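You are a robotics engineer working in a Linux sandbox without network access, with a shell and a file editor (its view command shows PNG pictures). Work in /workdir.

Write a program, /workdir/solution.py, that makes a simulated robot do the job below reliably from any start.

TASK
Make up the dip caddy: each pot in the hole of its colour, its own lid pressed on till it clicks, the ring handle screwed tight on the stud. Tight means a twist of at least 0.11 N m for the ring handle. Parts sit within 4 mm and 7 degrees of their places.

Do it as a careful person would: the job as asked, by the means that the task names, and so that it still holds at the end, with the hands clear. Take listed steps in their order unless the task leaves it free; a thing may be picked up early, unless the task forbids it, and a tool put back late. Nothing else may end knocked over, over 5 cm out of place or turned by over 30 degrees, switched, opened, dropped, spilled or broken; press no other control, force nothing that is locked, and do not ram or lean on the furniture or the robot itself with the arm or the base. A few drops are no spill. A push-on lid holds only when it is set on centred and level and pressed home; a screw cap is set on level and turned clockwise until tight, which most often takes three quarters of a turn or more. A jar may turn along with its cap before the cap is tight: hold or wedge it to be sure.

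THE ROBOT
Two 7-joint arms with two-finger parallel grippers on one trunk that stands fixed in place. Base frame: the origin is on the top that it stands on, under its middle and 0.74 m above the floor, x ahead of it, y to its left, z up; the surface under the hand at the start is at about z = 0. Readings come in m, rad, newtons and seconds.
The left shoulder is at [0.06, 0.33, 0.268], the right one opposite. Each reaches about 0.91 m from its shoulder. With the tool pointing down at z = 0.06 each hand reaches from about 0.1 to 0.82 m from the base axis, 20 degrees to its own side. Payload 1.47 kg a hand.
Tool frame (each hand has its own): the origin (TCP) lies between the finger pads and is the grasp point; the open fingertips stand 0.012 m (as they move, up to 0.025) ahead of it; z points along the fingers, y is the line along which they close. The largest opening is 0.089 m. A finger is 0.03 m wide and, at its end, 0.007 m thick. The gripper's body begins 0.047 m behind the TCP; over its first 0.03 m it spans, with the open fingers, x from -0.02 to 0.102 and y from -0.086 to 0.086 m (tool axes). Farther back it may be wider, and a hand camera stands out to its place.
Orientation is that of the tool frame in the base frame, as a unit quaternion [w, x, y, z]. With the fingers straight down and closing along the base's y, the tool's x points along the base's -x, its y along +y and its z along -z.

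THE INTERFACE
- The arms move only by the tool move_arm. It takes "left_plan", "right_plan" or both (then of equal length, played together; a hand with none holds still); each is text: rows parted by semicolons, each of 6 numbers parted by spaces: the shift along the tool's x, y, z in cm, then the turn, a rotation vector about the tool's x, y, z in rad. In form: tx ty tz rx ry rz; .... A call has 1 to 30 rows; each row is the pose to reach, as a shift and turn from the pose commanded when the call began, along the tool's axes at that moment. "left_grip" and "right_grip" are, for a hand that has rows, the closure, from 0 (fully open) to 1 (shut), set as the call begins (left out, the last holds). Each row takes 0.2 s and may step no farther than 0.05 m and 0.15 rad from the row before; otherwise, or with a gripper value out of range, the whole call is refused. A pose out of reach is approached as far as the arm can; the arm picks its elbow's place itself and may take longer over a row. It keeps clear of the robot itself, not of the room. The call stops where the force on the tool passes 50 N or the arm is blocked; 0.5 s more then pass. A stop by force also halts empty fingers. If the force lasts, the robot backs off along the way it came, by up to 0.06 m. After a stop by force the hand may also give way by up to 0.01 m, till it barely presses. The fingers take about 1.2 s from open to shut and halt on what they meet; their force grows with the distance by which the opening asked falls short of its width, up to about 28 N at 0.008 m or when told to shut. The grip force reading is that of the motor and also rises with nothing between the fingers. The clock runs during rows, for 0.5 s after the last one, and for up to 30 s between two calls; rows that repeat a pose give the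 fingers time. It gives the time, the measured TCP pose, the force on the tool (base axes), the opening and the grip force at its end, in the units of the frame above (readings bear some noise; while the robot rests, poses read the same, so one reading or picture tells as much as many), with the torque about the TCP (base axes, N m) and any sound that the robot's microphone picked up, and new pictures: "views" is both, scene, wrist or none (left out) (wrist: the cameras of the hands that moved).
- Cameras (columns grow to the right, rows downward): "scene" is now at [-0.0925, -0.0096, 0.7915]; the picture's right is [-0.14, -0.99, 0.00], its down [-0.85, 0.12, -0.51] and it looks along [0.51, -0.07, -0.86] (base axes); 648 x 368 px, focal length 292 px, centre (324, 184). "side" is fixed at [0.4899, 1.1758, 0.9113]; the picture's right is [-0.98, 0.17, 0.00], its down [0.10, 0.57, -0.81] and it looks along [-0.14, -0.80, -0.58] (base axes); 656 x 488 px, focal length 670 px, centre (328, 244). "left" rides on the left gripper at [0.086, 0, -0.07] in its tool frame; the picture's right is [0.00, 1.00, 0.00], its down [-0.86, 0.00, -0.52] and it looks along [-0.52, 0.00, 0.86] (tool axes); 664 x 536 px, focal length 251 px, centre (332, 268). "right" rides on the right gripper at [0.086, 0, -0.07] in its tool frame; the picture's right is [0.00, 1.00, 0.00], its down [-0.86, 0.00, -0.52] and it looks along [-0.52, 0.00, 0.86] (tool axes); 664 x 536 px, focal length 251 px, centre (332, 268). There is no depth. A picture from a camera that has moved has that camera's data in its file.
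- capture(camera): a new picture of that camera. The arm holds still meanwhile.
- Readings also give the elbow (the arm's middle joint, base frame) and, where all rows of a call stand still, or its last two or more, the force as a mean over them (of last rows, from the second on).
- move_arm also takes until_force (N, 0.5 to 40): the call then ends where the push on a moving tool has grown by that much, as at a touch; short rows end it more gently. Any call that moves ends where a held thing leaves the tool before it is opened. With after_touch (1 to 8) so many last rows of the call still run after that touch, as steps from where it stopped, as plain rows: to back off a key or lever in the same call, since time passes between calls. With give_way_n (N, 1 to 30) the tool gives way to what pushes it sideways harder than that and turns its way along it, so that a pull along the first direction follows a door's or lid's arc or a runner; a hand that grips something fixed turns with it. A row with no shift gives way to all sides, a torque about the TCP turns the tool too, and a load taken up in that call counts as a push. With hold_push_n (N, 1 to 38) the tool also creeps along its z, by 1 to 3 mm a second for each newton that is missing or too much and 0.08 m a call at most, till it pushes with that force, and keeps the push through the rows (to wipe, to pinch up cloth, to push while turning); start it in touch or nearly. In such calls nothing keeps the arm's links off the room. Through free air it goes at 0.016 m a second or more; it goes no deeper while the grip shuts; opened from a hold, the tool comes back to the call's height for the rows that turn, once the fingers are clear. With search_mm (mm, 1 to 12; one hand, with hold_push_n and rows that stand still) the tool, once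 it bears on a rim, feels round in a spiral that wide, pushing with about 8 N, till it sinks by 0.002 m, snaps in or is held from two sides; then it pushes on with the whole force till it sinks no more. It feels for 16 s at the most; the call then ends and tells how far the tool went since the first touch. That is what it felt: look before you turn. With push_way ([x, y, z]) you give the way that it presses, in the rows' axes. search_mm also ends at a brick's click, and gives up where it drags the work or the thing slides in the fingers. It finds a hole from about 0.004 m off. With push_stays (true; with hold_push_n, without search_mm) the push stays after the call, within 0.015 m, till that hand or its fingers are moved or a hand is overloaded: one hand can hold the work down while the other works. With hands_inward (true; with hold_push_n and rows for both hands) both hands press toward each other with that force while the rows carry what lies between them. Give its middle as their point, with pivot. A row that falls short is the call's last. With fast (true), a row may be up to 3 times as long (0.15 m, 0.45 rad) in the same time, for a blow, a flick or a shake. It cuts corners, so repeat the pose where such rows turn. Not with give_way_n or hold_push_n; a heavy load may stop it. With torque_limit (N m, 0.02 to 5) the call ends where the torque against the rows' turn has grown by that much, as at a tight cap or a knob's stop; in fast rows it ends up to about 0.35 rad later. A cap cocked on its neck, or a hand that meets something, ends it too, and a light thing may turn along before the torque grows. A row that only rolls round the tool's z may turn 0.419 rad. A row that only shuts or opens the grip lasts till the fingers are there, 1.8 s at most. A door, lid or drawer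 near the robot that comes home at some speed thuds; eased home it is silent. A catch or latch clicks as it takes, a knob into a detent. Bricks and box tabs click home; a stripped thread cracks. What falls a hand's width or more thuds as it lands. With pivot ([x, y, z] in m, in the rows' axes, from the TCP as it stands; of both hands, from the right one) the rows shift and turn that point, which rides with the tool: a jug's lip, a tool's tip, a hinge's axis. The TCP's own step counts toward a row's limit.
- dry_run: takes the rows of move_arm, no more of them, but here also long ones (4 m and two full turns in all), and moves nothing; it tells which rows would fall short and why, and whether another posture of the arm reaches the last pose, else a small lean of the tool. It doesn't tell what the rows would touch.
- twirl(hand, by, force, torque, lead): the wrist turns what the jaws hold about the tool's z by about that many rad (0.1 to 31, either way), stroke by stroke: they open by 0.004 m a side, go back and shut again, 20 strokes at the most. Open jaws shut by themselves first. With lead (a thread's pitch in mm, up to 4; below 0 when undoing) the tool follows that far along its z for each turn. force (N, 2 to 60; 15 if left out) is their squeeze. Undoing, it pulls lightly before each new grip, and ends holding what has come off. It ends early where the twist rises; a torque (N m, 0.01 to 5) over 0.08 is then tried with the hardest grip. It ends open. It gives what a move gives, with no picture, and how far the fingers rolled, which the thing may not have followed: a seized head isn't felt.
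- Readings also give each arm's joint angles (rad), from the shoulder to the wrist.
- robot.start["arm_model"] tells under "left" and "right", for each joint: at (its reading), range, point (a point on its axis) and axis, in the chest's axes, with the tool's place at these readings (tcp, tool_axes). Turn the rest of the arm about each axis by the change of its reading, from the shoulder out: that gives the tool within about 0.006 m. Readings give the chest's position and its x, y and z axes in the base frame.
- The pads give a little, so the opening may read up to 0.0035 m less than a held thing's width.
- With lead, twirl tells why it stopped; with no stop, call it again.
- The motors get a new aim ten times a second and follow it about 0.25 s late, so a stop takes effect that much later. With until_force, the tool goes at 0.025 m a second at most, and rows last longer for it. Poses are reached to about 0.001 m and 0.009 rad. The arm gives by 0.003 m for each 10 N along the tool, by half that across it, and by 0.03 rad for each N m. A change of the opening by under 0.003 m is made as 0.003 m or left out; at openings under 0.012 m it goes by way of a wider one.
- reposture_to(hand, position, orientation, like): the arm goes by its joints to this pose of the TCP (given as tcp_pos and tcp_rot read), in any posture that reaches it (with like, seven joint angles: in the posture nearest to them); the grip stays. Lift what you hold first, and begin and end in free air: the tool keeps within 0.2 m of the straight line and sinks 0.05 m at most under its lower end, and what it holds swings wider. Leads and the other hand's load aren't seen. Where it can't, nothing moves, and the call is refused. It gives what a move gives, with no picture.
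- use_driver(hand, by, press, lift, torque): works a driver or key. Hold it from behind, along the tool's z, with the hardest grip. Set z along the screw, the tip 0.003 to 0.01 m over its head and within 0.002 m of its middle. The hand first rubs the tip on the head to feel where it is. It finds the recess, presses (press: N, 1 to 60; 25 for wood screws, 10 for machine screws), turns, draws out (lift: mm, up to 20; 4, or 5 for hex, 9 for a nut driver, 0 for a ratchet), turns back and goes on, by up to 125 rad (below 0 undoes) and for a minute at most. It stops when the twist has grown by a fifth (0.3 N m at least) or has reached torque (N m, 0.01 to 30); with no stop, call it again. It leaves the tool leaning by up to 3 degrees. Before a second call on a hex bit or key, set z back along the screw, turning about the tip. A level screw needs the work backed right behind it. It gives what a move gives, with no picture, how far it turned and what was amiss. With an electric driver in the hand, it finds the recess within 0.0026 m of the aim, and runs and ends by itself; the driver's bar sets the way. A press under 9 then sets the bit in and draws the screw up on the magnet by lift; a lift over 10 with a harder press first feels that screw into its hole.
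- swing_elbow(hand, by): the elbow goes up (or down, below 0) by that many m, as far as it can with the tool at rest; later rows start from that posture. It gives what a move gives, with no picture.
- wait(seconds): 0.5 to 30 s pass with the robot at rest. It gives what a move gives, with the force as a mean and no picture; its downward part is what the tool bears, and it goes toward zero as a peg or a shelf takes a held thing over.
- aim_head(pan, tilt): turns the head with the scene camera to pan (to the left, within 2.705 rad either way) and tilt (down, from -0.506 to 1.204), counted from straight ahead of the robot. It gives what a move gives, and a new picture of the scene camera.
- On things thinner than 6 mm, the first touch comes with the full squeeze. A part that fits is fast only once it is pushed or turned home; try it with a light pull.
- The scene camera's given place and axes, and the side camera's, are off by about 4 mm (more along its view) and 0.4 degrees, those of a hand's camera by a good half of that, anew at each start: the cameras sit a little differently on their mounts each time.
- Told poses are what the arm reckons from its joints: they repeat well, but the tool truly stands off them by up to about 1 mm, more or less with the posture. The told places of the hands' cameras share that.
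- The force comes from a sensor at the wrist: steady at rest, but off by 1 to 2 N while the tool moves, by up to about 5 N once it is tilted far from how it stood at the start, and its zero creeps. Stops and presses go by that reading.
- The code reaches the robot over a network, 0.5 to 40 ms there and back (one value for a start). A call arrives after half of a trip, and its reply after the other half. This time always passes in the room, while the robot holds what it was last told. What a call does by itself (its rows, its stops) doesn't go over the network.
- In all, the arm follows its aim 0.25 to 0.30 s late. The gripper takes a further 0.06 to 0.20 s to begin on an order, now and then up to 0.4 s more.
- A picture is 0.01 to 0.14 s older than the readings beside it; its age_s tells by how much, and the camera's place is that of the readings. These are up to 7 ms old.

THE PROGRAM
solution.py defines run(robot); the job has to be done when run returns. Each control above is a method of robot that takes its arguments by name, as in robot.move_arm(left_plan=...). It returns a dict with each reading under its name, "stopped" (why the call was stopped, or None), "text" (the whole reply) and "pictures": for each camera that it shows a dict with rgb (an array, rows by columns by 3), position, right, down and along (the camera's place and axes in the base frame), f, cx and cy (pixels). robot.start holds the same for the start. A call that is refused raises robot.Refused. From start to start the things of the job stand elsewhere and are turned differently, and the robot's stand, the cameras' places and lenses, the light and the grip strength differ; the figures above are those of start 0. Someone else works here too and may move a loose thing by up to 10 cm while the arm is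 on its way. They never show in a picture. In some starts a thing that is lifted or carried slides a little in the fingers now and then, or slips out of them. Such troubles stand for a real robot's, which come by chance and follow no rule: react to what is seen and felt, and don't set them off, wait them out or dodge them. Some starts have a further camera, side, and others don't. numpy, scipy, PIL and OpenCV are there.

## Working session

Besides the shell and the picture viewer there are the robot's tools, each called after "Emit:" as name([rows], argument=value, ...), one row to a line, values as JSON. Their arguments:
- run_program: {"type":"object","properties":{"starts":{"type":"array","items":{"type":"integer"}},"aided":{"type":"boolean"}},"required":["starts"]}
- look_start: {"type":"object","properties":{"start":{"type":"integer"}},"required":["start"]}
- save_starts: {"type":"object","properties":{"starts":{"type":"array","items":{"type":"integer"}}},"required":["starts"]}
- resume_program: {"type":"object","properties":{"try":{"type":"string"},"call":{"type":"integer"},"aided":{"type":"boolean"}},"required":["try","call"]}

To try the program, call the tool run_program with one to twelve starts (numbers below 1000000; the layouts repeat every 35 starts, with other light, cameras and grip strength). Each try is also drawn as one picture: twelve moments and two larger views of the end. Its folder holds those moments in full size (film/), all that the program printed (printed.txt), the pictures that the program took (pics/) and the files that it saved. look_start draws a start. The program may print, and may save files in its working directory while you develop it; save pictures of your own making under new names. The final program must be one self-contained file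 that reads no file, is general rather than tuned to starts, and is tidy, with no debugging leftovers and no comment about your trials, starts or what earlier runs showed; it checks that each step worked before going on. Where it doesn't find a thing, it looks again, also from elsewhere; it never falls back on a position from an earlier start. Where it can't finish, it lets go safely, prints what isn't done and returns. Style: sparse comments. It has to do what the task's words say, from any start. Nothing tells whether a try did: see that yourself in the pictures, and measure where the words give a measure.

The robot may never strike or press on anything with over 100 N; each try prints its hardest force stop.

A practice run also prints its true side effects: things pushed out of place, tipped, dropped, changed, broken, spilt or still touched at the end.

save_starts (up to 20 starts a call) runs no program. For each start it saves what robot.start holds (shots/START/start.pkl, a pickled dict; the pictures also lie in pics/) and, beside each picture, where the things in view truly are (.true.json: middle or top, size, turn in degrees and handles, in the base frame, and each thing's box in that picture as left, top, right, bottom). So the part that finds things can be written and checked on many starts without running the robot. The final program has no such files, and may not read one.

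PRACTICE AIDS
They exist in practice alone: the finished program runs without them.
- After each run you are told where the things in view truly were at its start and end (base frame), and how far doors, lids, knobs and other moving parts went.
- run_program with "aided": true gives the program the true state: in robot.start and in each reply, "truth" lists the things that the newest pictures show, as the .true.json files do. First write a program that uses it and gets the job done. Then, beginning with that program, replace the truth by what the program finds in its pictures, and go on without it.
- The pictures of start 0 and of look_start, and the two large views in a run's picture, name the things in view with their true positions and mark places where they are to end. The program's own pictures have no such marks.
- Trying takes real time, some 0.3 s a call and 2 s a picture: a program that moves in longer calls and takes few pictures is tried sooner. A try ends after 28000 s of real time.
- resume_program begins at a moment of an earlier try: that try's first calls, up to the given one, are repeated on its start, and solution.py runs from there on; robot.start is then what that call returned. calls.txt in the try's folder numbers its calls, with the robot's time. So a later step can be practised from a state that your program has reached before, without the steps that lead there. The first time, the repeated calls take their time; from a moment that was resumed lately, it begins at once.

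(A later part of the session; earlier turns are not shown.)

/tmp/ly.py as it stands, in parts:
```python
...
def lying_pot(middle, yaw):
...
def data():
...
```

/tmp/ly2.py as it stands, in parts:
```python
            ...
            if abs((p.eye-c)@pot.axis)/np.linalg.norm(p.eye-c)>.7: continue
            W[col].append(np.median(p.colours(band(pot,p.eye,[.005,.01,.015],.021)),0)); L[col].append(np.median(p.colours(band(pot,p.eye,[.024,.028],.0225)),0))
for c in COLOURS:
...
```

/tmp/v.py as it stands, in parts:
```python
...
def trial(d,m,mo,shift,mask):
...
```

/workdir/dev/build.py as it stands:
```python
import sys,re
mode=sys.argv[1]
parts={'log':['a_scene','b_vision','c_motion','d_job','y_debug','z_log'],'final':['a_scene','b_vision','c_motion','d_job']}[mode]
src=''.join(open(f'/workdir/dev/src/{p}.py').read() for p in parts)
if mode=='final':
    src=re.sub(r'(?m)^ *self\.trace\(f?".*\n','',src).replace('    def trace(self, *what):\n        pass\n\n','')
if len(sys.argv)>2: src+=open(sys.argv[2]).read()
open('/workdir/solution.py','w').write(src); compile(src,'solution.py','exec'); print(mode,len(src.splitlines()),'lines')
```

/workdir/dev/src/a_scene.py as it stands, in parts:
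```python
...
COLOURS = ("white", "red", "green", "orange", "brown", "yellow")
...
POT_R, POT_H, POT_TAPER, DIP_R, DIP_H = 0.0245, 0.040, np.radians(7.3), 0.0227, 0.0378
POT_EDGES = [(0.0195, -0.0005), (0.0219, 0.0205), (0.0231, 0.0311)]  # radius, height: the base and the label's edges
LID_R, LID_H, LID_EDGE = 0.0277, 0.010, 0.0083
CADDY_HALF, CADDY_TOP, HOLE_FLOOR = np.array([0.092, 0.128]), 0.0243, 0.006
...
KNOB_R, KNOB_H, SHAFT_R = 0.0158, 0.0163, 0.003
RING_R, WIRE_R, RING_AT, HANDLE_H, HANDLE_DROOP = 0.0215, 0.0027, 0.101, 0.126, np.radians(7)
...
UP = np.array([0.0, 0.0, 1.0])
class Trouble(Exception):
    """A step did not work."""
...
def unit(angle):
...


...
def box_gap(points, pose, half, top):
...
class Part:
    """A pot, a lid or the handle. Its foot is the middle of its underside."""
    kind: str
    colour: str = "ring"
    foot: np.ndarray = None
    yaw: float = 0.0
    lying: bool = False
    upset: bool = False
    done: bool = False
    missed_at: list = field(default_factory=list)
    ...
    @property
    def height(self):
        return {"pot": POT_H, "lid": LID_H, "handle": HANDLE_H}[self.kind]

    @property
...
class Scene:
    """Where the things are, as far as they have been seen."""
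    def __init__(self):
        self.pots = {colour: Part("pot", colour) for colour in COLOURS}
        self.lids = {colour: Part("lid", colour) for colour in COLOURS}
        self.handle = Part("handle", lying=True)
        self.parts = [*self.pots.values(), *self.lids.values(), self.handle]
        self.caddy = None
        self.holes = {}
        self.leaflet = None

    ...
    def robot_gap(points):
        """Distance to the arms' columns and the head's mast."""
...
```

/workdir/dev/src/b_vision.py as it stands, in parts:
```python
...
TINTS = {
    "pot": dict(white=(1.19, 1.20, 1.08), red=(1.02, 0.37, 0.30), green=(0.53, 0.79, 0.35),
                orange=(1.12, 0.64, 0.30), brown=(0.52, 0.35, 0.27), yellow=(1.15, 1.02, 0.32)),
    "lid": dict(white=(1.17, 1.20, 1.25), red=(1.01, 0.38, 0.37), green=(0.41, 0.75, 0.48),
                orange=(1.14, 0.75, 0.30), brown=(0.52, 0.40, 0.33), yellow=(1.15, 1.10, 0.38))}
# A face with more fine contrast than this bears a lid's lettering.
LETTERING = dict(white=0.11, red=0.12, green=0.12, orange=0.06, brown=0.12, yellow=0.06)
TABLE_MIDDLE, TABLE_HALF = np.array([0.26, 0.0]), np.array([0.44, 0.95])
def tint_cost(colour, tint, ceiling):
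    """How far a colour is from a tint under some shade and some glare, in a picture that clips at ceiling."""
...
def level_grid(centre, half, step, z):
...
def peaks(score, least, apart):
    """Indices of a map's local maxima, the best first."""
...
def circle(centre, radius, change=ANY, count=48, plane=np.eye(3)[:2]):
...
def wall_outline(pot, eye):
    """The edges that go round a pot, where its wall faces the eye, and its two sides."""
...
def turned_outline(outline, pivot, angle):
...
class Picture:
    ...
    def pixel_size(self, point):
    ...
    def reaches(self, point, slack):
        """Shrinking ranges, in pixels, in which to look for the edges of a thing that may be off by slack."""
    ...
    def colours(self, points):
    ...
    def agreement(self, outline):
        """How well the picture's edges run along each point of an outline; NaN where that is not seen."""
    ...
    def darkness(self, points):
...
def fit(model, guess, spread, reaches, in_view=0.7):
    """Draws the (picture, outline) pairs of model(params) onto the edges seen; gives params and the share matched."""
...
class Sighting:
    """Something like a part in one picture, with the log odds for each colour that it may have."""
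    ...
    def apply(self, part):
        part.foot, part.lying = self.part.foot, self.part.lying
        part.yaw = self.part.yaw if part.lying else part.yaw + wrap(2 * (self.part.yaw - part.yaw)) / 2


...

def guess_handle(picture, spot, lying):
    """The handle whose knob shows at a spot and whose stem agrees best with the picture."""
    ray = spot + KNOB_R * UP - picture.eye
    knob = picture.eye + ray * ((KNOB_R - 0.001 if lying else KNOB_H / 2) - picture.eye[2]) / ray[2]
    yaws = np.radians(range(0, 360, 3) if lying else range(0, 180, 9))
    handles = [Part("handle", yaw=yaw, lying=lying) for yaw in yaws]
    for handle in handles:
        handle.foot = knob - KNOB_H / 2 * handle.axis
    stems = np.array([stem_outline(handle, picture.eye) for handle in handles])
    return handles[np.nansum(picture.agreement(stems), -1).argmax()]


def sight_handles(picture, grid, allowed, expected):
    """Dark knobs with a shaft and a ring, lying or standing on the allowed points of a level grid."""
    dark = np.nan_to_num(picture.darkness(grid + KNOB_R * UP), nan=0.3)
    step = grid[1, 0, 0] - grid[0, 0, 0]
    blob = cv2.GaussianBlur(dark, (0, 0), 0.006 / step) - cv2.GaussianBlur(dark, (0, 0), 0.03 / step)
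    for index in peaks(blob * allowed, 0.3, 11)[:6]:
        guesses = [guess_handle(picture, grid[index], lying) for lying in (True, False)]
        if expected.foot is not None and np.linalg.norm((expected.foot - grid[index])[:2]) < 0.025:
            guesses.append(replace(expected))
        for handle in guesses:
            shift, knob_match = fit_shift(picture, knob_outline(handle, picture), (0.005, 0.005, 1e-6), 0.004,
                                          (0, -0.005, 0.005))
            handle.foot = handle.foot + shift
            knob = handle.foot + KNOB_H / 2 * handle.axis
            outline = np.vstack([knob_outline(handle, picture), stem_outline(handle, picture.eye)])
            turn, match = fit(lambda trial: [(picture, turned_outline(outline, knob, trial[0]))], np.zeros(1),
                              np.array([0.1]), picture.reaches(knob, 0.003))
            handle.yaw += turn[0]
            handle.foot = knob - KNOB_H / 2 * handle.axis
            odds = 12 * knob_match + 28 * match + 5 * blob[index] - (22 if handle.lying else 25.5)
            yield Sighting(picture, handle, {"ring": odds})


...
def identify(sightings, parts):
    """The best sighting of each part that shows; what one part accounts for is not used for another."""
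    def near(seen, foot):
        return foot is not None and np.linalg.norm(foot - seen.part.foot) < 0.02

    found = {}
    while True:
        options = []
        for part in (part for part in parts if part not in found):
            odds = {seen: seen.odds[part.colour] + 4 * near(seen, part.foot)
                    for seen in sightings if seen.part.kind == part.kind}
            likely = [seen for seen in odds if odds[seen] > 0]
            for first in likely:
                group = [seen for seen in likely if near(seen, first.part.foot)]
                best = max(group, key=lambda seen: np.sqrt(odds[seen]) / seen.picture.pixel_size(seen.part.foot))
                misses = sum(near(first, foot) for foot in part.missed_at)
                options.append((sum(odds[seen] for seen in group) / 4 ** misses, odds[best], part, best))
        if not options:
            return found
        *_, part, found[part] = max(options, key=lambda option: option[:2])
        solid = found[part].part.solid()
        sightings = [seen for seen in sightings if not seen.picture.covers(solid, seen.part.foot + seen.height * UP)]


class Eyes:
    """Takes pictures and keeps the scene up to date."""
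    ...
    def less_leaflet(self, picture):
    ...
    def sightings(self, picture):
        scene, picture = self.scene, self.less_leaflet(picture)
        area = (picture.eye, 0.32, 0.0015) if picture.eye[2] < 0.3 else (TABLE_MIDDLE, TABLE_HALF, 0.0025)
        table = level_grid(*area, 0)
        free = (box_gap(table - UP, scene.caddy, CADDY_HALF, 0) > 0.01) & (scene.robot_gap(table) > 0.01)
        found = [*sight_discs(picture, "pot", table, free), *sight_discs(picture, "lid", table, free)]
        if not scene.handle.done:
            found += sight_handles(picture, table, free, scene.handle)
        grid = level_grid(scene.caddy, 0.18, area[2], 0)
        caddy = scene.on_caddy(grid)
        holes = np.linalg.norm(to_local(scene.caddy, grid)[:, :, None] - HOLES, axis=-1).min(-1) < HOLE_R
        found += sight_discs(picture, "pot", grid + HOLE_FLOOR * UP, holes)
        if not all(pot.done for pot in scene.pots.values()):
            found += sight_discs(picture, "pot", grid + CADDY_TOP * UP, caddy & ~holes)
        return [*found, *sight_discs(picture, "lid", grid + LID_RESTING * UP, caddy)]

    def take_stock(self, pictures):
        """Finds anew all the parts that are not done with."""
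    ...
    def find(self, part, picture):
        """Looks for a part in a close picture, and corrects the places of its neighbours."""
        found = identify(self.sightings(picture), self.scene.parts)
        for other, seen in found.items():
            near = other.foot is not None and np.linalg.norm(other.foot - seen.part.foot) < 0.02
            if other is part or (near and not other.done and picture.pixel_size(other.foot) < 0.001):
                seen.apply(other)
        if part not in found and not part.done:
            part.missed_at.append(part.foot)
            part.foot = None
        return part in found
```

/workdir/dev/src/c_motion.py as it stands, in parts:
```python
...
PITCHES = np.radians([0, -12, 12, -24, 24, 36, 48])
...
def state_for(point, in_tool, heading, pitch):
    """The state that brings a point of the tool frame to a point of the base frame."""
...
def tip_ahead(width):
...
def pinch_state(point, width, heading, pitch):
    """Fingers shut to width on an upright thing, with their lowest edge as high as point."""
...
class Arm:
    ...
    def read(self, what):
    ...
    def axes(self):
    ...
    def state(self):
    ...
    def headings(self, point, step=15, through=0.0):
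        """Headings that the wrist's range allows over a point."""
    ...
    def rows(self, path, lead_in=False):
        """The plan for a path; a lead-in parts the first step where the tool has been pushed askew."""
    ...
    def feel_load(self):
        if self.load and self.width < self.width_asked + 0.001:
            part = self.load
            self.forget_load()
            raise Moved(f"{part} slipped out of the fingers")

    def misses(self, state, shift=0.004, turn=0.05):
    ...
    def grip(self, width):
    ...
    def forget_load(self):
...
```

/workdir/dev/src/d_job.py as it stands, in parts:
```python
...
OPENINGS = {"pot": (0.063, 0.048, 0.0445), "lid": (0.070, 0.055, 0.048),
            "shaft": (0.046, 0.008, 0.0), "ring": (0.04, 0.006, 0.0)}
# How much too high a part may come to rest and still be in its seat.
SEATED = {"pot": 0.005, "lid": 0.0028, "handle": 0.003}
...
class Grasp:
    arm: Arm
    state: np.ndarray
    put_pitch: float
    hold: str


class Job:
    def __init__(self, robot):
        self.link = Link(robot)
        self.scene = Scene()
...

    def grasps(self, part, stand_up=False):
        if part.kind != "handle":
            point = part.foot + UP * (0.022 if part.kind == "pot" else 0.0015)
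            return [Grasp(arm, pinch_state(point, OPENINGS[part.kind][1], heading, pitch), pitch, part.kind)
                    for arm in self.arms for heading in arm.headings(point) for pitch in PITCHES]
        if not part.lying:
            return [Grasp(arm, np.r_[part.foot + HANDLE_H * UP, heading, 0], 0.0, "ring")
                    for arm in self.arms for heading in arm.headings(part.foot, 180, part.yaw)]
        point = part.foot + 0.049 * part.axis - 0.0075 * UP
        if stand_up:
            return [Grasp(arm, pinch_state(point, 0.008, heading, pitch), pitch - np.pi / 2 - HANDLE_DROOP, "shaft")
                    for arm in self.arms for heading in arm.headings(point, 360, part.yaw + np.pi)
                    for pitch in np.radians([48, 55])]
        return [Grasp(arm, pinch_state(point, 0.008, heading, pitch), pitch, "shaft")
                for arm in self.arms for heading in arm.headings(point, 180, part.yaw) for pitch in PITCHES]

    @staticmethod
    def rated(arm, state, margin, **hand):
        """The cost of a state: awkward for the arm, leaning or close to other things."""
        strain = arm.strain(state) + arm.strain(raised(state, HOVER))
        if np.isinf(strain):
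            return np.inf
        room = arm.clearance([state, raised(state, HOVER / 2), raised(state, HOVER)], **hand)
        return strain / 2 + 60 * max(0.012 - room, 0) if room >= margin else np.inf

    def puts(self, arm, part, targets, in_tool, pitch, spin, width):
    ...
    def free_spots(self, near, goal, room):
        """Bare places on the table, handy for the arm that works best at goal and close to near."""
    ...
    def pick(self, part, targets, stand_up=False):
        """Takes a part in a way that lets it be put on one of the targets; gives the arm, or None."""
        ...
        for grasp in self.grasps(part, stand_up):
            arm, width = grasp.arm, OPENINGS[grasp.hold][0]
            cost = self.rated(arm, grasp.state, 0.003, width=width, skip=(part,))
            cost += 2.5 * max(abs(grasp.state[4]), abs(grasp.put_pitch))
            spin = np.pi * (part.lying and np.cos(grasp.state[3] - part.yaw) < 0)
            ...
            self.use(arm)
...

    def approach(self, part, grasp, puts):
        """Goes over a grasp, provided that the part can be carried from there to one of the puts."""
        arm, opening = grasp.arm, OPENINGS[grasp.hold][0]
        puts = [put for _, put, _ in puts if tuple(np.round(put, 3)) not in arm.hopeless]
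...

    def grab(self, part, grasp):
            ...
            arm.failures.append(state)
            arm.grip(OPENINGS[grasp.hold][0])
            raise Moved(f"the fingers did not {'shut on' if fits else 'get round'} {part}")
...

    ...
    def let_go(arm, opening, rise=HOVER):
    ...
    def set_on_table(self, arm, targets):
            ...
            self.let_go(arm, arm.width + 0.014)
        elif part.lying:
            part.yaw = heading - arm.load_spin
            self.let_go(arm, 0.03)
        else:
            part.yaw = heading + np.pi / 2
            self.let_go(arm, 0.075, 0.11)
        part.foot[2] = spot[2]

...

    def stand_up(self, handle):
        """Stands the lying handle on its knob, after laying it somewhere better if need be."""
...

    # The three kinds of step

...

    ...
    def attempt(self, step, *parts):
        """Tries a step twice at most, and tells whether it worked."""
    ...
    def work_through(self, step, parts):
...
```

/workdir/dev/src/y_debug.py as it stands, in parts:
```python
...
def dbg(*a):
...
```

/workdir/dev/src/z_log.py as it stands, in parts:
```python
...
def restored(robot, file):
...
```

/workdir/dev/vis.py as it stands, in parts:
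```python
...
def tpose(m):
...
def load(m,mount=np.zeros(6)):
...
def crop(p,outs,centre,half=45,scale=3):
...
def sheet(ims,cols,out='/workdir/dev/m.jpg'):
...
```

```bash
cd /workdir; sed -i 's/np.median(/np.nanmedian(/g' /tmp/ly2.py; python3 /tmp/ly2.py 2>/dev/null
```

```text
white 65 wall [1.01 0.99 0.9 ] [0.04 0.05 0.05] [0.013 0.004 0.013] label [0.97 0.96 0.95] [0.09 0.09 0.11] (1.19, 1.2, 1.08)
red 73 wall [0.89 0.67 0.65] [0.05 0.05 0.05] [0.028 0.015 0.016] label [0.93 0.39 0.38] [0.07 0.11 0.11] (1.02, 0.37, 0.3)
green 85 wall [0.71 0.77 0.67] [0.06 0.05 0.07] [0.013 0.019 0.02 ] label [0.42 0.72 0.48] [0.15 0.09 0.14] (0.53, 0.79, 0.35)
orange 54 wall [0.96 0.74 0.67] [0.05 0.04 0.04] [0.03  0.01  0.024] label [0.98 0.59 0.24] [0.08 0.07 0.05] (1.12, 0.64, 0.3)
brown 91 wall [0.72 0.67 0.67] [0.04 0.04 0.05] [0.016 0.006 0.014] label [0.58 0.47 0.43] [0.13 0.15 0.15] (0.52, 0.35, 0.27)
yellow 83 wall [0.98 0.88 0.67] [0.04 0.05 0.05] [0.022 0.012 0.029] label [1.   0.92 0.31] [0.07 0.08 0.07] (1.15, 1.02, 0.32)
```

```bash
cd /workdir; python3 - <<'E'
p='dev/src/b_vision.py'; s=open(p).read()
old='''orange=(1.14, 0.75, 0.30), brown=(0.52, 0.40, 0.33), yellow=(1.15, 1.10, 0.38))}
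'''
new='''orange=(1.14, 0.75, 0.30), brown=(0.52, 0.40, 0.33), yellow=(1.15, 1.10, 0.38)),
    "wall": dict(white=(1.01, 0.99, 0.90), red=(0.89, 0.66, 0.64), green=(0.70, 0.77, 0.66),
                 orange=(0.96, 0.74, 0.66), brown=(0.72, 0.66, 0.66), yellow=(0.98, 0.88, 0.66))}
'''
assert old in s; s=s.replace(old,new)
old='''def guess_handle(picture, spot, lying):'''
new='''def blobs(values, grid):
    """How much small patches of a map over a level grid stand out from what is round them."""
    step = grid[1, 0, 0] - grid[0, 0, 0]
    return cv2.GaussianBlur(values, (0, 0), 0.006 / step) - cv2.GaussianBlur(values, (0, 0), 0.03 / step)


def fallen_pot(pose):
    """A pot on its side, with its middle over x, y and its mouth towards the yaw."""
    pot = Part("pot", yaw=pose[2], lying=True)
    pot.foot = np.r_[pose[:2], FALLEN_MIDDLE] - POT_H / 2 * pot.axis
    return pot


def guess_fallen(picture, spot):
    """The poses of a pot on its side near a spot that agree best with the picture."""
    shifts, options = level_grid((0, 0), 0.0135, 0.003, 0).reshape(-1, 3) + (0.0015, 0.0015, 0), []
    for yaw in np.radians(range(0, 360, 12)):
        outline = wall_outline(fallen_pot(np.r_[spot[:2], yaw]), picture.eye)[::2]
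        score = np.nansum(picture.agreement(outline + np.pad(shifts, ((0, 0), (0, 6)))[:, None]), -1) / len(outline)
        options.append((score.max(), np.r_[(spot + shifts[score.argmax()])[:2], yaw]))
    return [pose for _, pose in sorted(options, key=lambda option: -option[0])[:3]]


def sight_fallen(picture, grid, allowed, expected):
    """Pots that lie on their sides at the allowed points of a level grid."""
    view = picture.colours(grid + FALLEN_MIDDLE * UP)
    tinted = np.nan_to_num(np.minimum(np.ptp(view, axis=-1) / (0.15 * view.mean(-1) + 0.001), 1), nan=0.3)
    poses = [np.r_[(pot.foot + POT_H / 2 * pot.axis)[:2], pot.yaw] for pot in expected]
    for index in peaks(blobs(cv2.GaussianBlur(tinted, (0, 0), 3), grid) * allowed, 0.15, 15)[:20]:
        poses += guess_fallen(picture, grid[index])
    for pose in poses:
        pot = fallen_pot(pose)
        middle, outline = pot.foot + POT_H / 2 * pot.axis, wall_outline(pot, picture.eye)

        def model(trial):
            return [(picture, turned_outline(outline, middle, trial[2]) + np.r_[trial[:2], np.zeros(7)])]

        change, match = fit(model, np.zeros(3), np.array([0.004, 0.004, 0.15]), picture.reaches(middle, 0.0035))
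        pot = fallen_pot(pose + change)
        bands = [np.nanmedian(picture.colours(wall_band(pot, picture.eye, z)), 0) for z in (0.01, 0.026)]
        yield pot, match, {name: [np.sqrt(tint_cost(colour, TINTS[kind][name], picture.ceiling))
                           for colour, kind in zip(bands, ("wall", "lid"))] for name in COLOURS}


def wall_band(pot, eye, z):
    ring = circle(pot.foot + z * pot.axis, POT_EDGES[0][0] + z * np.tan(POT_TAPER), plane=pot.section)[:, :3]
    return ring[np.argsort(np.linalg.norm(ring - eye, axis=1))[:16]]


def guess_handle(picture, spot, lying):'''
assert old in s; s=s.replace(old,new)
old='''    dark = np.nan_to_num(picture.darkness(grid + KNOB_R * UP), nan=0.3)
    step = grid[1, 0, 0] - grid[0, 0, 0]
    blob = cv2.GaussianBlur(dark, (0, 0), 0.006 / step) - cv2.GaussianBlur(dark, (0, 0), 0.03 / step)
'''
new='''    blob = blobs(np.nan_to_num(picture.darkness(grid + KNOB_R * UP), nan=0.3), grid)
'''
assert old in s; s=s.replace(old,new)
open(p,'w').write(s)
p='dev/src/a_scene.py'; s=open(p).read()
s=s.replace("LID_R, LID_H, LID_EDGE =","FALLEN_MIDDLE = 0.0218\nLID_R, LID_H, LID_EDGE =")
open(p,'w').write(s)
E
cat > /tmp/ly3.py <<'E'
exec(open('/tmp/ly.py').read().split("if __name__")[0])
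warnings.simplefilter('ignore')
T=pickle.load(open('/tmp/lyT.pkl','rb')); rows=[]; t0=time.time()
def eyes_for(d,m):
    sc=Scene(); sc.caddy=tpose(m)
    l=[l for l in open(d+'/log.txt') if l.startswith('STOCK')][0]; sc.leaflet=np.array(l.split('leaflet [')[1].split(']')[0].split(),float)
    return Eyes(None,sc)
for k,(d,M,mo) in enumerate(data()):
    if k%2!=int(sys.argv[1]): continue
    for i,m in enumerate(M):
        if 9<=i<18: continue
        e=eyes_for(d,m); p=e.less_leaflet(load(m,mo[m['camera']]))
        area = (p.eye, 0.32, 0.0015) if p.eye[2] < 0.3 else (TABLE_MIDDLE, TABLE_HALF, 0.0025)
        table = level_grid(*area, 0); free = (box_gap(table - UP, e.scene.caddy, CADDY_HALF, 0) > 0.01) & (e.scene.robot_gap(table) > 0.01)
        S=list(sight_fallen(p,table,free,[]))
        tr={col:T[d,col] for col in COLOURS if (d,col) in T and np.linalg.norm(np.array(m['truth'][tn(f'the {col} pot')]['centre'])-T[d,col][0])<.002}
        vis={col:(c,yaw,p.pixel_size(c)) for col,(c,yaw) in tr.items() if np.isfinite(p.colours(circle(c,.03)[:,:3])).all() and (c-p.eye)@p.axes[:,2]>.05 and (p.eye[2]>.3 or np.abs(c-p.eye)[:2].max()<.3)}
        rows.append(dict(d=d,i=i,file=m['file'],vis=vis,tr=tr,S=[((q.foot+.02*q.axis),q.yaw,ma,co,p.pixel_size(q.foot)) for q,ma,co in S]))
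pickle.dump(rows,open(f'/tmp/lyS{sys.argv[1]}.pkl','wb')); print(len(rows),time.time()-t0)
E
(python3 /tmp/ly3.py 0 & python3 /tmp/ly3.py 1; wait)
cat > /tmp/ly4.py <<'E'
import pickle,numpy as np
np.set_printoptions(suppress=True,precision=2,linewidth=160)
R=pickle.load(open('/tmp/lyS0.pkl','rb'))+pickle.load(open('/tmp/lyS1.pkl','rb'))
wrap=lambda a:(a+np.pi)%(2*np.pi)-np.pi
pos=[];neg=[];miss=[];n=0
for r in R:
    for col,(c,yaw,px) in r['vis'].items():
        g=[s for s in r['S'] if np.linalg.norm((s[0]-c)[:2])<.006 and abs(wrap(s[1]-yaw))<.25]; n+=1
        if g: s=max(g,key=lambda s:s[2]); pos.append((s[2],*s[3][col],px*1e3,np.linalg.norm((s[0]-c)[:2])*1e3,np.degrees(abs(wrap(s[1]-yaw)))))
        else: miss.append((col,round(px*1e3,1)))
    for s in r['S']:
        for col,co in s[3].items():
            if col in r['tr'] and np.linalg.norm((s[0]-r['tr'][col][0])[:2])<.02: continue
            neg.append((s[2],*co,s[4]*1e3))
pos=np.array(pos);neg=np.array(neg); neg=neg[np.isfinite(neg).all(1)]
print(n,len(pos),len(neg)); print(sorted(miss))
for lo,hi in((0,1),(1,2),(2,9)):
    k=(pos[:,3]>lo)&(pos[:,3]<=hi); print(lo,hi,k.sum()); print(np.nanpercentile(pos[k],[5,25,50,75,95],axis=0))
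pos=pos[np.isfinite(pos).all(1)]
X=np.vstack([pos[:,:3],neg[:,:3]]); y=np.r_[np.ones(len(pos)),np.zeros(len(neg))]; X=np.c_[X,np.ones(len(X))]
from scipy.optimize import minimize
w=minimize(lambda w:np.logaddexp(0,-(2*y-1)*(X@w)).sum()+1e-3*w@w,np.zeros(4)).x; print(w); o=X@w
for t in(-2,0,2): print(t,(o[y==1]>t).mean(),(o[y==0]>t).sum())
E
python3 /tmp/ly4.py
```

```text
81 83.64417171478271
81 87.81480622291565
372 254 36258
[('brown', np.float64(0.6)), ('brown', np.float64(0.6)), ('brown', np.float64(0.6)), ('brown', np.float64(0.7)), ('brown', np.float64(0.7)), ('brown', np.float64(0.7)), ('brown', np.float64(0.7)), ('brown', np.float64(0.7)), ('brown', np.float64(0.8)), ('brown', np.float64(0.9)), ('brown', np.float64(0.9)), ('brown', np.float64(0.9)), ('brown', np.float64(1.0)), ('brown', np.float64(1.0)), ('brown', np.float64(1.0)), ('brown', np.float64(1.1)), ('brown', np.float64(1.2)), ('brown', np.float64(1.2)), ('brown', np.float64(1.3)), ('brown', np.float64(1.4)), ('brown', np.float64(1.8)), ('brown', np.float64(1.8)), ('brown', np.float64(2.0)), ('brown', np.float64(2.0)), ('brown', np.float64(2.0)), ('brown', np.float64(2.3)), ('brown', np.float64(3.2)), ('brown', np.float64(3.2)), ('brown', np.float64(3.3)), ('green', np.float64(0.5)), ('green', np.float64(0.6)), ('green', np.float64(0.6)), ('green', np.float64(0.8)), ('green', np.float64(0.9)), ('green', np.float64(1.0)), ('green', np.float64(1.0)), ('green', np.float64(1.0)), ('green', np.float64(1.0)), ('green', np.float64(1.0)), ('green', np.float64(1.0)), ('green', np.float64(1.2)), ('green', np.float64(1.9)), ('green', np.float64(3.4)), ('green', np.float64(3.8)), ('green', np.float64(3.9)), ('orange', np.float64(0.6)), ('orange', np.float64(0.6)), ('orange', np.float64(0.7)), ('orange', np.float64(0.7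)), ('orange', np.float64(0.8)), ('orange', np.float64(1.0)), ('orange', np.float64(1.0)), ('orange', np.float64(1.2)), ('orange', np.float64(1.2)), ('orange', np.float64(1.2)), ('orange', np.float64(1.2)), ('orange', np.float64(3.1)), ('orange', np.float64(3.3)), ('red', np.float64(0.6)), ('red', np.float64(0.7)), ('red', np.float64(0.9)), ('red', np.float64(0.9)), ('red', np.float64(0.9)), ('red', np.float64(1.0)), ('red', np.float64(1.0)), ('red', np.float64(1.1)), ('red', np.float64(1.1)), ('red', np.float64(1.1)), ('red', np.float64(1.2)), ('red', np.float64(1.3)), ('red', np.float64(1.3)), ('red', np.float64(1.8)), ('red', np.float64(3.0)), ('red', np.float64(3.2)), ('red', np.float64(3.3)), ('white', np.float64(0.6)), ('white', np.float64(0.7)), ('white', np.float64(0.7)), ('white', np.float64(0.8)), ('white', np.float64(0.8)), ('white', np.float64(1.1)), ('white', np.float64(1.1)), ('white', np.float64(1.2)), ('white', np.float64(1.3)), ('white', np.float64(1.3)), ('white', np.float64(1.3)), ('white', np.float64(1.3)), ('white', np.float64(1.4)), ('white', np.float64(1.7)), ('white', np.float64(1.7)), ('white', np.float64(1.8)), ('white', np.float64(2.1)), ('white', np.float64(2.5)), ('white', np.float64(2.6)), ('white', np.float64(2.9)), ('white', np.float64(3.2)), ('white', np.float64(3.2)), ('white', np.float64(3.3)), ('yellow', np.float64(0.6)), ('yellow', np.float64(0.6)), ('yellow', np.float64(0.6)), ('yellow', np.float64(0.6)), ('yellow', np.float64(0.6)), ('yellow', np.float64(0.7)), ('yellow', np.float64(0.9)), ('yellow', np.float64(0.9)), ('yellow', np.float64(1.1)), ('yellow', np.float64(1.1)), ('yellow', np.float64(1.1)), ('yellow', np.float64(1.2)), ('yellow', np.float64(1.2)), ('yellow', np.float64(1.2)), ('yellow', np.float64(1.2)), ('yellow', np.float64(1.4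)), ('yellow', np.float64(2.9)), ('yellow', np.float64(3.2)), ('yellow', np.float64(3.7)), ('yellow', np.float64(3.8))]
0 1 145
[[0.26 0.25 0.5  0.56 0.36 0.2 ]
 [0.35 0.45 1.1  0.63 0.96 1.02]
 [0.42 0.62 1.55 0.72 1.54 2.23]
 [0.46 0.91 2.21 0.81 2.52 3.73]
 [0.57 1.38 2.92 0.96 4.84 7.58]]
1 2 56
[[0.27 0.27 0.62 1.06 0.62 0.1 ]
 [0.35 0.34 1.12 1.17 1.11 0.95]
 [0.43 0.52 1.44 1.8  1.55 2.16]
 [0.49 0.71 1.78 1.9  2.6  3.5 ]
 [0.58 1.11 2.46 1.98 4.62 7.03]]
2 9 53
[[0.3  0.28 0.47 2.03 0.6  0.41]
 [0.4  0.42 0.79 2.21 1.02 1.32]
 [0.49 0.57 1.26 2.89 1.69 1.9 ]
 [0.58 0.76 1.76 3.42 2.5  3.05]
 [0.65 1.06 2.57 3.85 3.2  5.17]]
[21.63 -4.23 -1.61 -1.68]
-2 0.9291338582677166 118
0 0.7913385826771654 24
2 0.562992125984252 2
```

```bash
cd /workdir; cat > /tmp/ly5.py <<'E'
exec(open('/tmp/ly.py').read().split("if __name__")[0])
T=pickle.load(open('/tmp/lyT.pkl','rb')); ims=[]
for d,M,mo in data():
    for m in M[18:]:
        col=m['part'].split()[1]
        if (d,col) not in T: continue
        c,yaw=T[d,col]; p=load(m,mo[m['camera']])
        if np.linalg.norm(np.array(m['truth'][tn(f'the {col} pot')]['centre'])-c)>.002: continue
        half=int(.036/p.pixel_size(c))
        ims.append(cv2.resize(crop(p,[wall_outline(lying_pot(c,yaw),p.eye)],c,half,3),(320,320)))
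print(len(ims)); sheet(ims[::5][:16],4)
E
python3 /tmp/ly5.py
```

```text
96
```

View /workdir/dev/m.jpg

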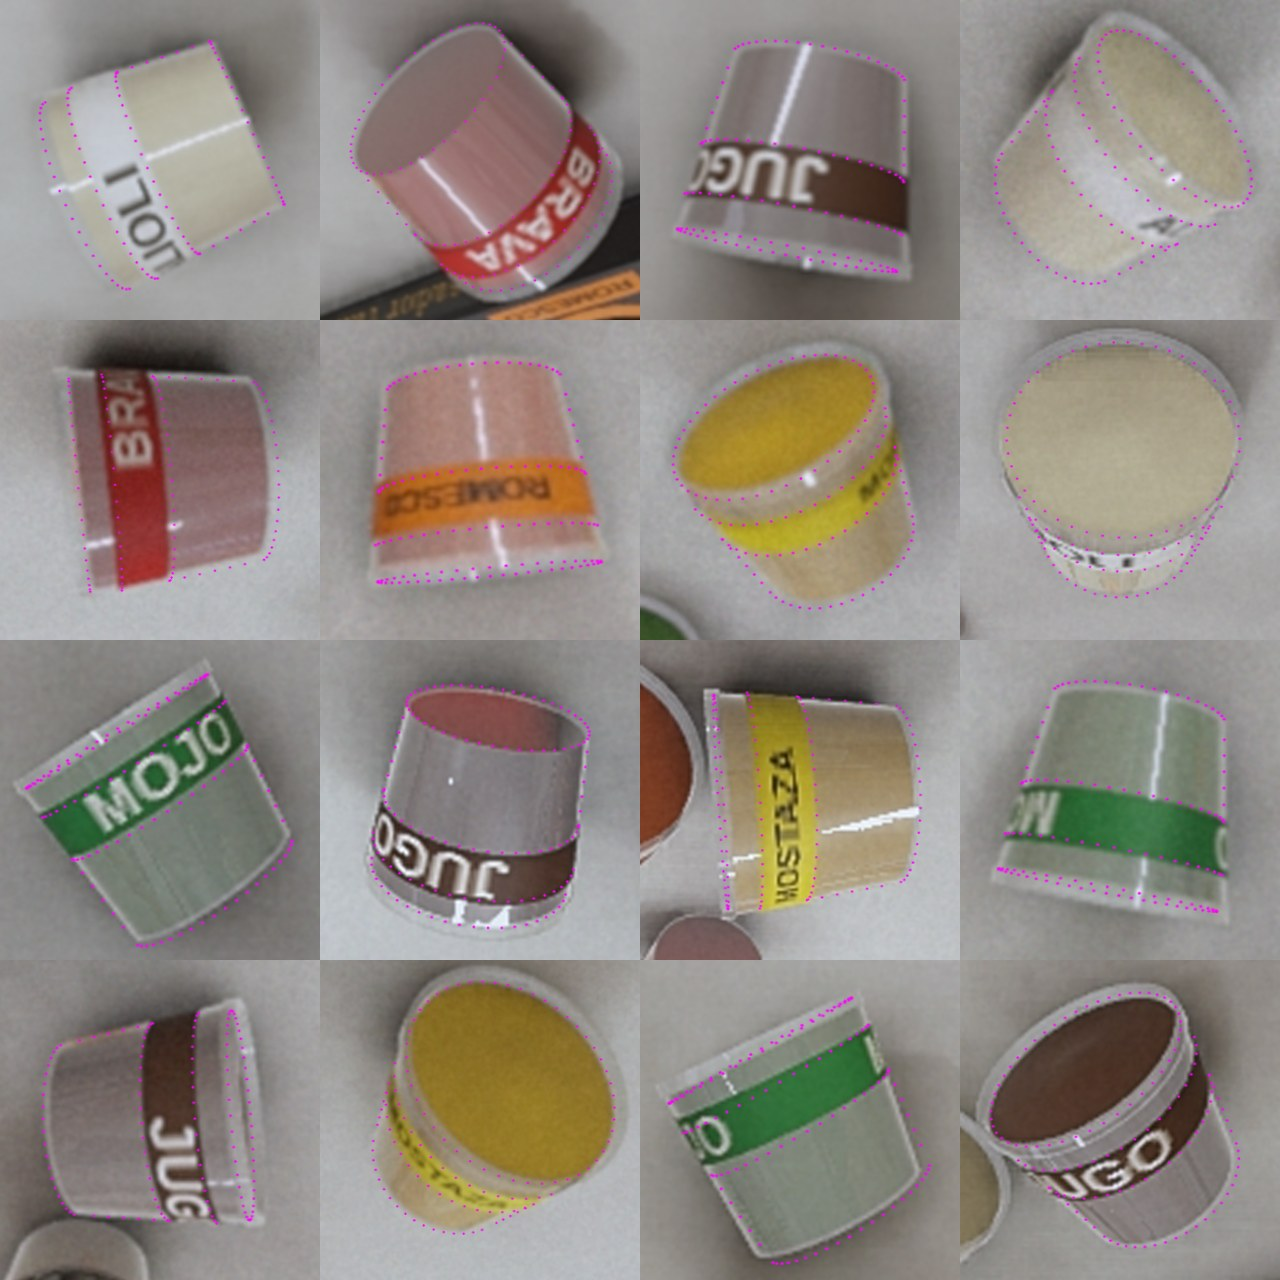

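```bash
cd /workdir; python3 - <<'E'
p='dev/src/b_vision.py'; s=open(p).read()
old=s[s.index("def guess_fallen(picture, spot):"):s.index("def guess_handle")]
new='''def guess_fallen(picture, spot):
    """The poses of a pot on its side near a spot that agree best with the picture."""
    shifts, options = level_grid((0, 0), 0.0135, 0.003, 0).reshape(-1, 3) + (0.0015, 0.0015, 0), []
    for yaw in np.radians(range(0, 360, 12)):
        outline = wall_outline(fallen_pot(np.r_[spot[:2], yaw]), picture.eye)[::2]
        score = np.nansum(picture.agreement(outline + np.pad(shifts, ((0, 0), (0, 6)))[:, None]), -1) / len(outline)
        options.append((score.max(), np.r_[(spot + shifts[score.argmax()])[:2], yaw]))
    return [pose for _, pose in sorted(options, key=lambda option: -option[0])[:5]]


def fit_fallen(picture, pose):
    """The sighting of a pot on its side near a pose, judged by its outline and the colours of wall and label."""
    outline = wall_outline(fallen_pot(pose), picture.eye)

    def model(trial):
        return [(picture, turned_outline(outline, pose, trial[2]) + np.r_[trial[:2], np.zeros(7)])]

    change, match = fit(model, np.zeros(3), np.array([0.004, 0.004, 0.15]), picture.reaches(outline[0, :3], 0.0035))
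    pot, odds = fallen_pot(pose + change), dict.fromkeys(COLOURS, 22 * match)
    for kind, along, weight in (("wall", 0.01, 4.2), ("lid", 0.026, 1.6)):
        band = circle(pot.foot + along * pot.axis, POT_EDGES[0][0] + along * np.tan(POT_TAPER), plane=pot.section)
        shown = picture.colours(band[np.argsort(np.linalg.norm(band[:, :3] - picture.eye, axis=1))[:16], :3])
        colour = np.median(np.nan_to_num(shown), 0)
        for name in COLOURS:
            odds[name] -= weight * np.sqrt(tint_cost(colour, TINTS[kind][name], picture.ceiling))
    return Sighting(picture, pot, odds)


def sight_fallen(picture, grid, allowed, expected):
    """Pots that lie on their sides at the allowed points of a level grid, or about where they are expected."""
    view = picture.colours(grid + FALLEN_MIDDLE * UP)
    tinted = np.nan_to_num(np.minimum(np.ptp(view, axis=-1) / (0.15 * view.mean(-1) + 0.001), 1), nan=0.3)
    spots = peaks(blobs(cv2.GaussianBlur(tinted, (0, 0), 3), grid) * allowed, 0.15, 15)[:20]
    guesses = [[np.r_[(pot.foot + along * pot.axis)[:2], pot.yaw] for along in (0.016, 0.02, 0.024)]
               for pot in expected if pot.lying and pot.foot is not None]
    for poses in guesses + [guess_fallen(picture, grid[index]) for index in spots]:
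        yield max((fit_fallen(picture, pose) for pose in poses), key=lambda seen: max(seen.odds.values()))


'''
s=s.replace(old,new)
s=s.replace('''seen.part.foot + seen.height * UP)]''','''seen.landmark)]''')
old='''    def height(self):
        return {"pot": DIP_H, "lid": LID_EDGE, "handle": 0.005}[self.part.kind]
'''
new='''    def landmark(self):
        part = self.part
        return part.foot + part.axis * (0.015 if part.lying else {"pot": DIP_H, "lid": LID_EDGE}.get(part.kind, 0.005))
'''
assert old in s; s=s.replace(old,new)
old='''        grid = level_grid(scene.caddy, 0.18, area[2], 0)
'''
new='''        if any(pot.upset and not pot.done for pot in scene.pots.values()):
            found += sight_fallen(picture, table, free, scene.pots.values())
        grid = level_grid(scene.caddy, 0.18, area[2], 0)
'''
assert old in s; s=s.replace(old,new)
old='''                    for seen in sightings if seen.part.kind == part.kind}
'''
new='''                    for seen in sightings if seen.part.kind == part.kind and (part.upset or not seen.part.lying)}
'''
assert old in s; s=s.replace(old,new)
s=s.replace('''            part.missed_at.append(part.foot)
            part.foot = None
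''','''            part.missed_at.append(part.foot)
            part.foot, part.upset = None, True
''')
open(p,'w').write(s)
p='dev/src/a_scene.py'; s=open(p).read()
s=s.replace('Part("handle", lying=True)','Part("handle", lying=True, upset=True)')
s=s.replace('''    """A pot, a lid or the handle. Its foot is the middle of its underside."""''','''    """A pot, a lid or the handle. Its foot is the middle of its underside; if upset, it may be found lying."""''')
open(p,'w').write(s)
E
cat > /tmp/ly6.py <<'E'
exec(open('/tmp/ly.py').read().split("if __name__")[0])
T=pickle.load(open('/tmp/lyT.pkl','rb')); t0=time.time()
def eyes_for(d,m):
    sc=Scene(); sc.caddy=tpose(m)
    l=[l for l in open(d+'/log.txt') if l.startswith('STOCK')][0]; sc.leaflet=np.array(l.split('leaflet [')[1].split(']')[0].split(),float)
    return Eyes(None,sc)
def err(d,m,pot):
    if pot.foot is None: return 'MISSING'
    c=np.array(m['truth'][tn(pot)]['centre']); e=np.linalg.norm((pot.foot+.02*pot.axis-c)[:2])*1e3
    ly=m['truth'][tn(pot)]['tilt']>45
    if ly!=pot.lying: return f'WRONG{"-up" if ly else "-lying"} {e:.0f}'
    return f'{e:.1f}/{np.degrees(wrap(pot.yaw-T[d,pot.colour][1])):.0f}' if ly else f'up {e:.1f}'
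for k,(d,M,mo) in enumerate(data()):
    if k%2!=int(sys.argv[1]): continue
    ends=[i for i,m in enumerate(M) if m['camera']=='scene']
    for a,b in ((0,ends[0]+1),(ends[0]+1,ends[1]+1)):
        e=eyes_for(d,M[0])
        for q in e.scene.pots.values(): q.upset=True
        e.take_stock([load(m,mo[m['camera']]) for m in M[a:b]])
        print(d,'survey',[(q.colour,err(d,M[b-1],q)) for q in e.scene.pots.values()],'lids missing',[q.colour for q in e.scene.parts[6:] if q.foot is None])
    out=[]
    for m in M[ends[1]+1:]:
        pot=e.scene.pots[m['part'].split()[1]]; keep=[dict(vars(q),missed_at=[]) for q in e.scene.parts]
        e.find(pot,load(m,mo[m['camera']])); out.append(pot.colour[0]+' '+err(d,m,pot))
        for q,v in zip(e.scene.parts,keep): vars(q).update(v)
    print('    close',out)
print(time.time()-t0)
E
(python3 /tmp/ly6.py 0 > /tmp/o0 2>&1 & python3 /tmp/ly6.py 1 > /tmp/o1 2>&1; wait); cat /tmp/o0 /tmp/o1 | tr -d "'"
```

```text
runs/043_start136 survey [(white, 0.6/0), (red, 2.4/-2), (green, 3.1/2), (orange, up 0.8), (brown, 1.0/2), (yellow, 0.6/-6)] lids missing []
runs/043_start136 survey [(white, 2.2/-5), (red, 2.5/-1), (green, 2.8/-2), (orange, up 0.8), (brown, 0.5/-3), (yellow, 8.9/-2)] lids missing []
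    close [w 0.4/-2, w 1.4/-5, w 0.6/-4, r 0.8/0, r 0.9/1, r 0.3/0, g 1.2/1, g 1.4/1, g 2.3/-2, o up 0.8, o up 0.8, o up 0.8, b 0.7/1, b 2.3/1, b 2.1/5, y 2.6/-2, y 0.4/1, y 3.9/-3]
runs/043_start140 survey [(white, 0.6/1), (red, 0.8/1), (green, 2.0/0), (orange, 1.1/-1), (brown, 1.3/-0), (yellow, 1.4/2)] lids missing []
runs/043_start140 survey [(white, 0.5/2), (red, 7.2/4), (green, 2.1/0), (orange, 4.7/5), (brown, 1.2/-2), (yellow, 1.2/1)] lids missing []
    close [w 0.9/1, w 0.9/2, w 0.5/2, r 0.9/1, r 0.4/1, r 1.3/1, g 2.6/1, g 1.1/1, g 6.8/4, o 4.7/1, o 1.7/1, o 1.9/1, b 0.5/-0, b 0.6/-2, b 0.3/-1, y 0.8/5, y 1.4/1, y 0.4/1]
runs/043_start144 survey [(white, 0.6/-2), (red, up 1.7), (green, 2.4/-6), (orange, 0.6/-0), (brown, 10.8/2), (yellow, 2.9/-9)] lids missing []
runs/043_start144 survey [(white, 0.4/-1), (red, up 1.7), (green, 2.3/-5), (orange, 2.0/-1), (brown, 2.4/-1), (yellow, 1.7/-3)] lids missing [orange]
    close [w 7.8/0, w 0.6/-2, w 0.6/-1, r up 0.9, r up 1.1, r up 1.1, g 1.1/-4, g 1.5/-4, g 0.9/-4, o 0.8/0, o 1.0/0, o 0.1/0, b 0.9/0, b 0.4/-3, b 0.3/-0, y 1.1/-3, y 0.1/-0, y 0.6/-0]
230.75209856033325
runs/043_start138 survey [(white, 1.6/-1), (red, 1.0/0), (green, 2.3/6), (orange, 2.6/2), (brown, 0.8/2), (yellow, 2.3/-5)] lids missing []
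runs/043_start138 survey [(white, 1.1/3), (red, 1.2/1), (green, 0.5/1), (orange, 2.7/4), (brown, 0.4/2), (yellow, 0.3/-0)] lids missing []
    close [w 3.7/5, w 1.7/1, w 0.9/-0, r 2.1/4, r 1.4/-0, r 1.7/1, g 0.8/0, g 2.8/5, g 0.8/4, o 1.3/1, o 1.5/1, o 1.0/1, b 3.0/2, b 1.5/4, b 1.5/1, y 0.5/-4, y 1.7/-1, y 1.3/1]
runs/043_start143 survey [(white, up 1.2), (red, 0.3/1), (green, 1.1/5), (orange, 1.3/-0), (brown, 3.0/3), (yellow, 2.0/-4)] lids missing []
runs/043_start143 survey [(white, up 1.1), (red, 1.8/-2), (green, 1.5/3), (orange, 0.8/3), (brown, 1.0/-1), (yellow, 1.1/0)] lids missing []
    close [w up 0.8, w up 0.3, w WRONG-lying 169, r 0.7/1, r 0.8/0, r 1.0/0, g 0.8/4, g 1.5/4, g 1.0/1, o 0.5/-0, o 0.2/0, o 0.4/-0, b 0.2/-1, b 1.8/2, b 0.8/0, y 0.9/-1, y 0.9/-1, y 0.9/2]
runs/043_start147 survey [(white, 13.6/-0), (red, 2.1/-2), (green, 2.0/2), (orange, up 1.5), (brown, 2.7/-1), (yellow, 1.3/-1)] lids missing []
runs/043_start147 survey [(white, 4.1/1), (red, 1.1/3), (green, 2.9/7), (orange, up 2.8), (brown, 2.6/2), (yellow, 3.9/1)] lids missing []
    close [w 0.6/1, w 0.7/1, w 2.1/2, r 2.3/4, r 0.3/2, r 3.4/2, g 1.2/7, g 0.6/3, g 0.4/5, o up 0.6, o up 0.3, o up 1.2, b 1.0/2, b 1.6/1, b 0.0/1, y 2.4/1, y 0.9/-1, y 4.1/-2]
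235.3766040802002
```

```bash
cd /workdir; python3 - <<'E'
p='dev/src/b_vision.py'; s=open(p).read()
old='''        part.yaw = self.part.yaw if part.lying else part.yaw + wrap(2 * (self.part.yaw - part.yaw)) / 2
'''
new='''        if part.lying:
            part.yaw = self.part.yaw
        elif part.kind == "handle":
            part.yaw += wrap(2 * (self.part.yaw - part.yaw)) / 2
'''
assert old in s; s=s.replace(old,new)
open(p,'w').write(s)

p='dev/src/c_motion.py'; s=open(p).read()
old='''            part = self.load
            self.forget_load()
'''
new='''            part, part.upset = self.load, True
            self.forget_load()
'''
new='''            part = self.load
            part.upset = True
            self.forget_load()
'''
assert old in s; s=s.replace(old,new)
open(p,'w').write(s)

p='dev/src/d_job.py'; s=open(p).read()
old=s[s.index("    def grasps(self, part, stand_up=False):"):s.index("    @staticmethod\n    def rated")]
new='''    def grasps(self, part, stand_up=False):
        if part.lying:
            ways = np.radians(STANDING_UP[part.kind]) if stand_up else itertools.product((0, np.pi), PITCHES)
            return [self.lying_grasp(arm, part, heading, pitch, stand_up * np.cos(spin) * (np.pi / 2 - part.rise))
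                    for spin, pitch in ways for arm in self.arms
                    for heading in arm.headings(part.foot + part.height / 2 * part.axis, 360, part.yaw + spin)]
        if part.kind == "handle":
            return [Grasp(arm, np.r_[part.foot + HANDLE_H * UP, heading, 0], 0.0, "ring")
                    for arm in self.arms for heading in arm.headings(part.foot, 180, part.yaw)]
        point = part.foot + UP * (0.022 if part.kind == "pot" else 0.0015)
        return [Grasp(arm, pinch_state(point, OPENINGS[part.kind][1], heading, pitch), pitch, part.kind)
                for arm in self.arms for heading in arm.headings(point) for pitch in PITCHES]

    @staticmethod
    def lying_grasp(arm, part, heading, pitch, swing):
        if part.kind == "pot":
            on_pad = np.array([0, 0, tip_ahead(2 * POT_R) - 0.011])
            return Grasp(arm, state_for(part.foot + DIP_H * part.axis, on_pad, heading, pitch), pitch + swing, "pot")
        point = part.foot + 0.049 * part.axis - 0.0075 * UP
        return Grasp(arm, pinch_state(point, OPENINGS["shaft"][1], heading, pitch), pitch + swing, "shaft")

'''
s=s.replace(old,new)
s=s.replace('''# How much too high''','''# Ways to take a lying part so that it can be stood up, degrees: the heading less its yaw, and the pitch.
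STANDING_UP = {"handle": [(180, 48), (180, 55)], "pot": [(180, 48), (180, 55), (0, -35), (0, -28)]}
# How much too high''')
old=s[s.index('''        if part.kind != "handle":
            self.let_go(arm, arm.width + 0.014)'''):s.index("        part.foot[2] = spot[2]")]
new='''        if part.kind == "handle" and not part.lying:
            part.yaw = heading + np.pi / 2
            self.let_go(arm, 0.075, 0.11)
        else:
            part.yaw = heading - arm.load_spin
            self.let_go(arm, max(arm.width + 0.014, 0.03))
'''
s=s.replace(old,new)
old=s[s.index("    def stand_up(self, handle):"):s.index("    # The three kinds of step")]
new='''    def stand_up(self, part):
        """Stands a lying part on its foot, after laying it somewhere better if need be."""
        targets = [(spot, None) for spot in self.free_spots(part.foot, self.scene.caddy, 0.08)]
        arm = self.pick(part, targets, stand_up=True)
        if arm:
            part.lying = False
            return self.set_on_table(arm, targets)
        options, spots = [], self.free_spots(part.foot, self.scene.caddy, 0.09)
        for spot, yaw in itertools.product(spots, np.radians(range(0, 360, 30))):
            laid = replace(part, foot=spot - part.height / 2 * unit(yaw) + part.foot[2] * UP, yaw=yaw)
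            cost = min(self.rated(grasp.arm, grasp.state, 0.012, width=grasp.opening, skip=(part,))
                       + 2 * (abs(grasp.state[4]) > 0.9) for grasp in self.grasps(laid, stand_up=True))
            if np.isfinite(cost):
                options.append((cost + np.linalg.norm(spot - part.foot), laid.foot, yaw))
        targets = [option[1:] for option in sorted(options, key=lambda option: option[0])[:12]]
        arm = self.pick(part, targets)
        if arm is None:
            raise Trouble(f"no hand can take {part}")
        self.set_on_table(arm, targets)

'''.replace('''skip=(part,))
                       + 2 * (abs(grasp.state[4]) > 0.9) for''','''skip=(part,))
                       for''')
s=s.replace(old,new)
s=s.replace('''    hold: str
''','''    hold: str

    @property
    def opening(self):
        return OPENINGS[self.hold][0]
''')
s=s.replace("arm, width = grasp.arm, OPENINGS[grasp.hold][0]","arm, width = grasp.arm, grasp.opening")
s=s.replace("arm, opening = grasp.arm, OPENINGS[grasp.hold][0]","arm, opening = grasp.arm, grasp.opening")
s=s.replace("arm.grip(OPENINGS[grasp.hold][0])","arm.grip(grasp.opening)")
open(p,'w').write(s)
p='dev/src/z_log.py'; s=open(p).read()
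s=s.replace('''    if part.kind != "handle":
        return c - UP * part.height / 2''','''    if part.kind != "handle":
        return c - part.axis * part.height / 2''')
open(p,'w').write(s)
E
grep -n "TIPPED" runs/043_*/log.txt; for d in runs/043_*; do t=$(grep TIPPED $d/log.txt | cut -d' ' -f2); grep " $t s" $d/calls.txt | tail -2 | tr '\n' ';'; ls $d/states; done
cat > /tmp/res.py <<'E'


def run(robot):
    import glob
    file = min(glob.glob("/workdir/runs/043_*/states/*.pkl"), key=lambda f: abs(float(os.path.basename(f)[:6]) - robot.start["clock"]))
    job = restored(robot, file); dbg(file)
    for pot in job.scene.pots.values(): pot.upset, pot.foot = True, None
    job.scene.handle.upset = True
    job.work_through(job.seat_pot, list(job.scene.pots.values()))
    for arm in job.arms:
        job.attempt(arm.park)
    print([pot.done for pot in job.scene.pots.values()])
E
python3 dev/build.py log /tmp/res.py
```

```text
runs/043_start136/log.txt:28:TIPPED 234.7
runs/043_start138/log.txt:29:TIPPED 248.9
runs/043_start140/log.txt:31:TIPPED 241.4
runs/043_start143/log.txt:28:TIPPED 239.6
runs/043_start144/log.txt:28:TIPPED 225.6
runs/043_start147/log.txt:31:TIPPED 234.8
139 234.7 s reposture_to;140 234.7 s dry_run;0234.7_ring_handle.pkl
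149 248.9 s reposture_to;0248.9_ring_handle.pkl
146 241.4 s reposture_to;147 241.4 s dry_run;0241.4_ring_handle.pkl
149 239.6 s reposture_to;150 239.6 s dry_run;0239.6_ring_handle.pkl
137 225.6 s reposture_to;138 225.6 s dry_run;0225.6_ring_handle.pkl
142 234.8 s reposture_to;0234.8_ring_handle.pkl
log 1919 lines
```

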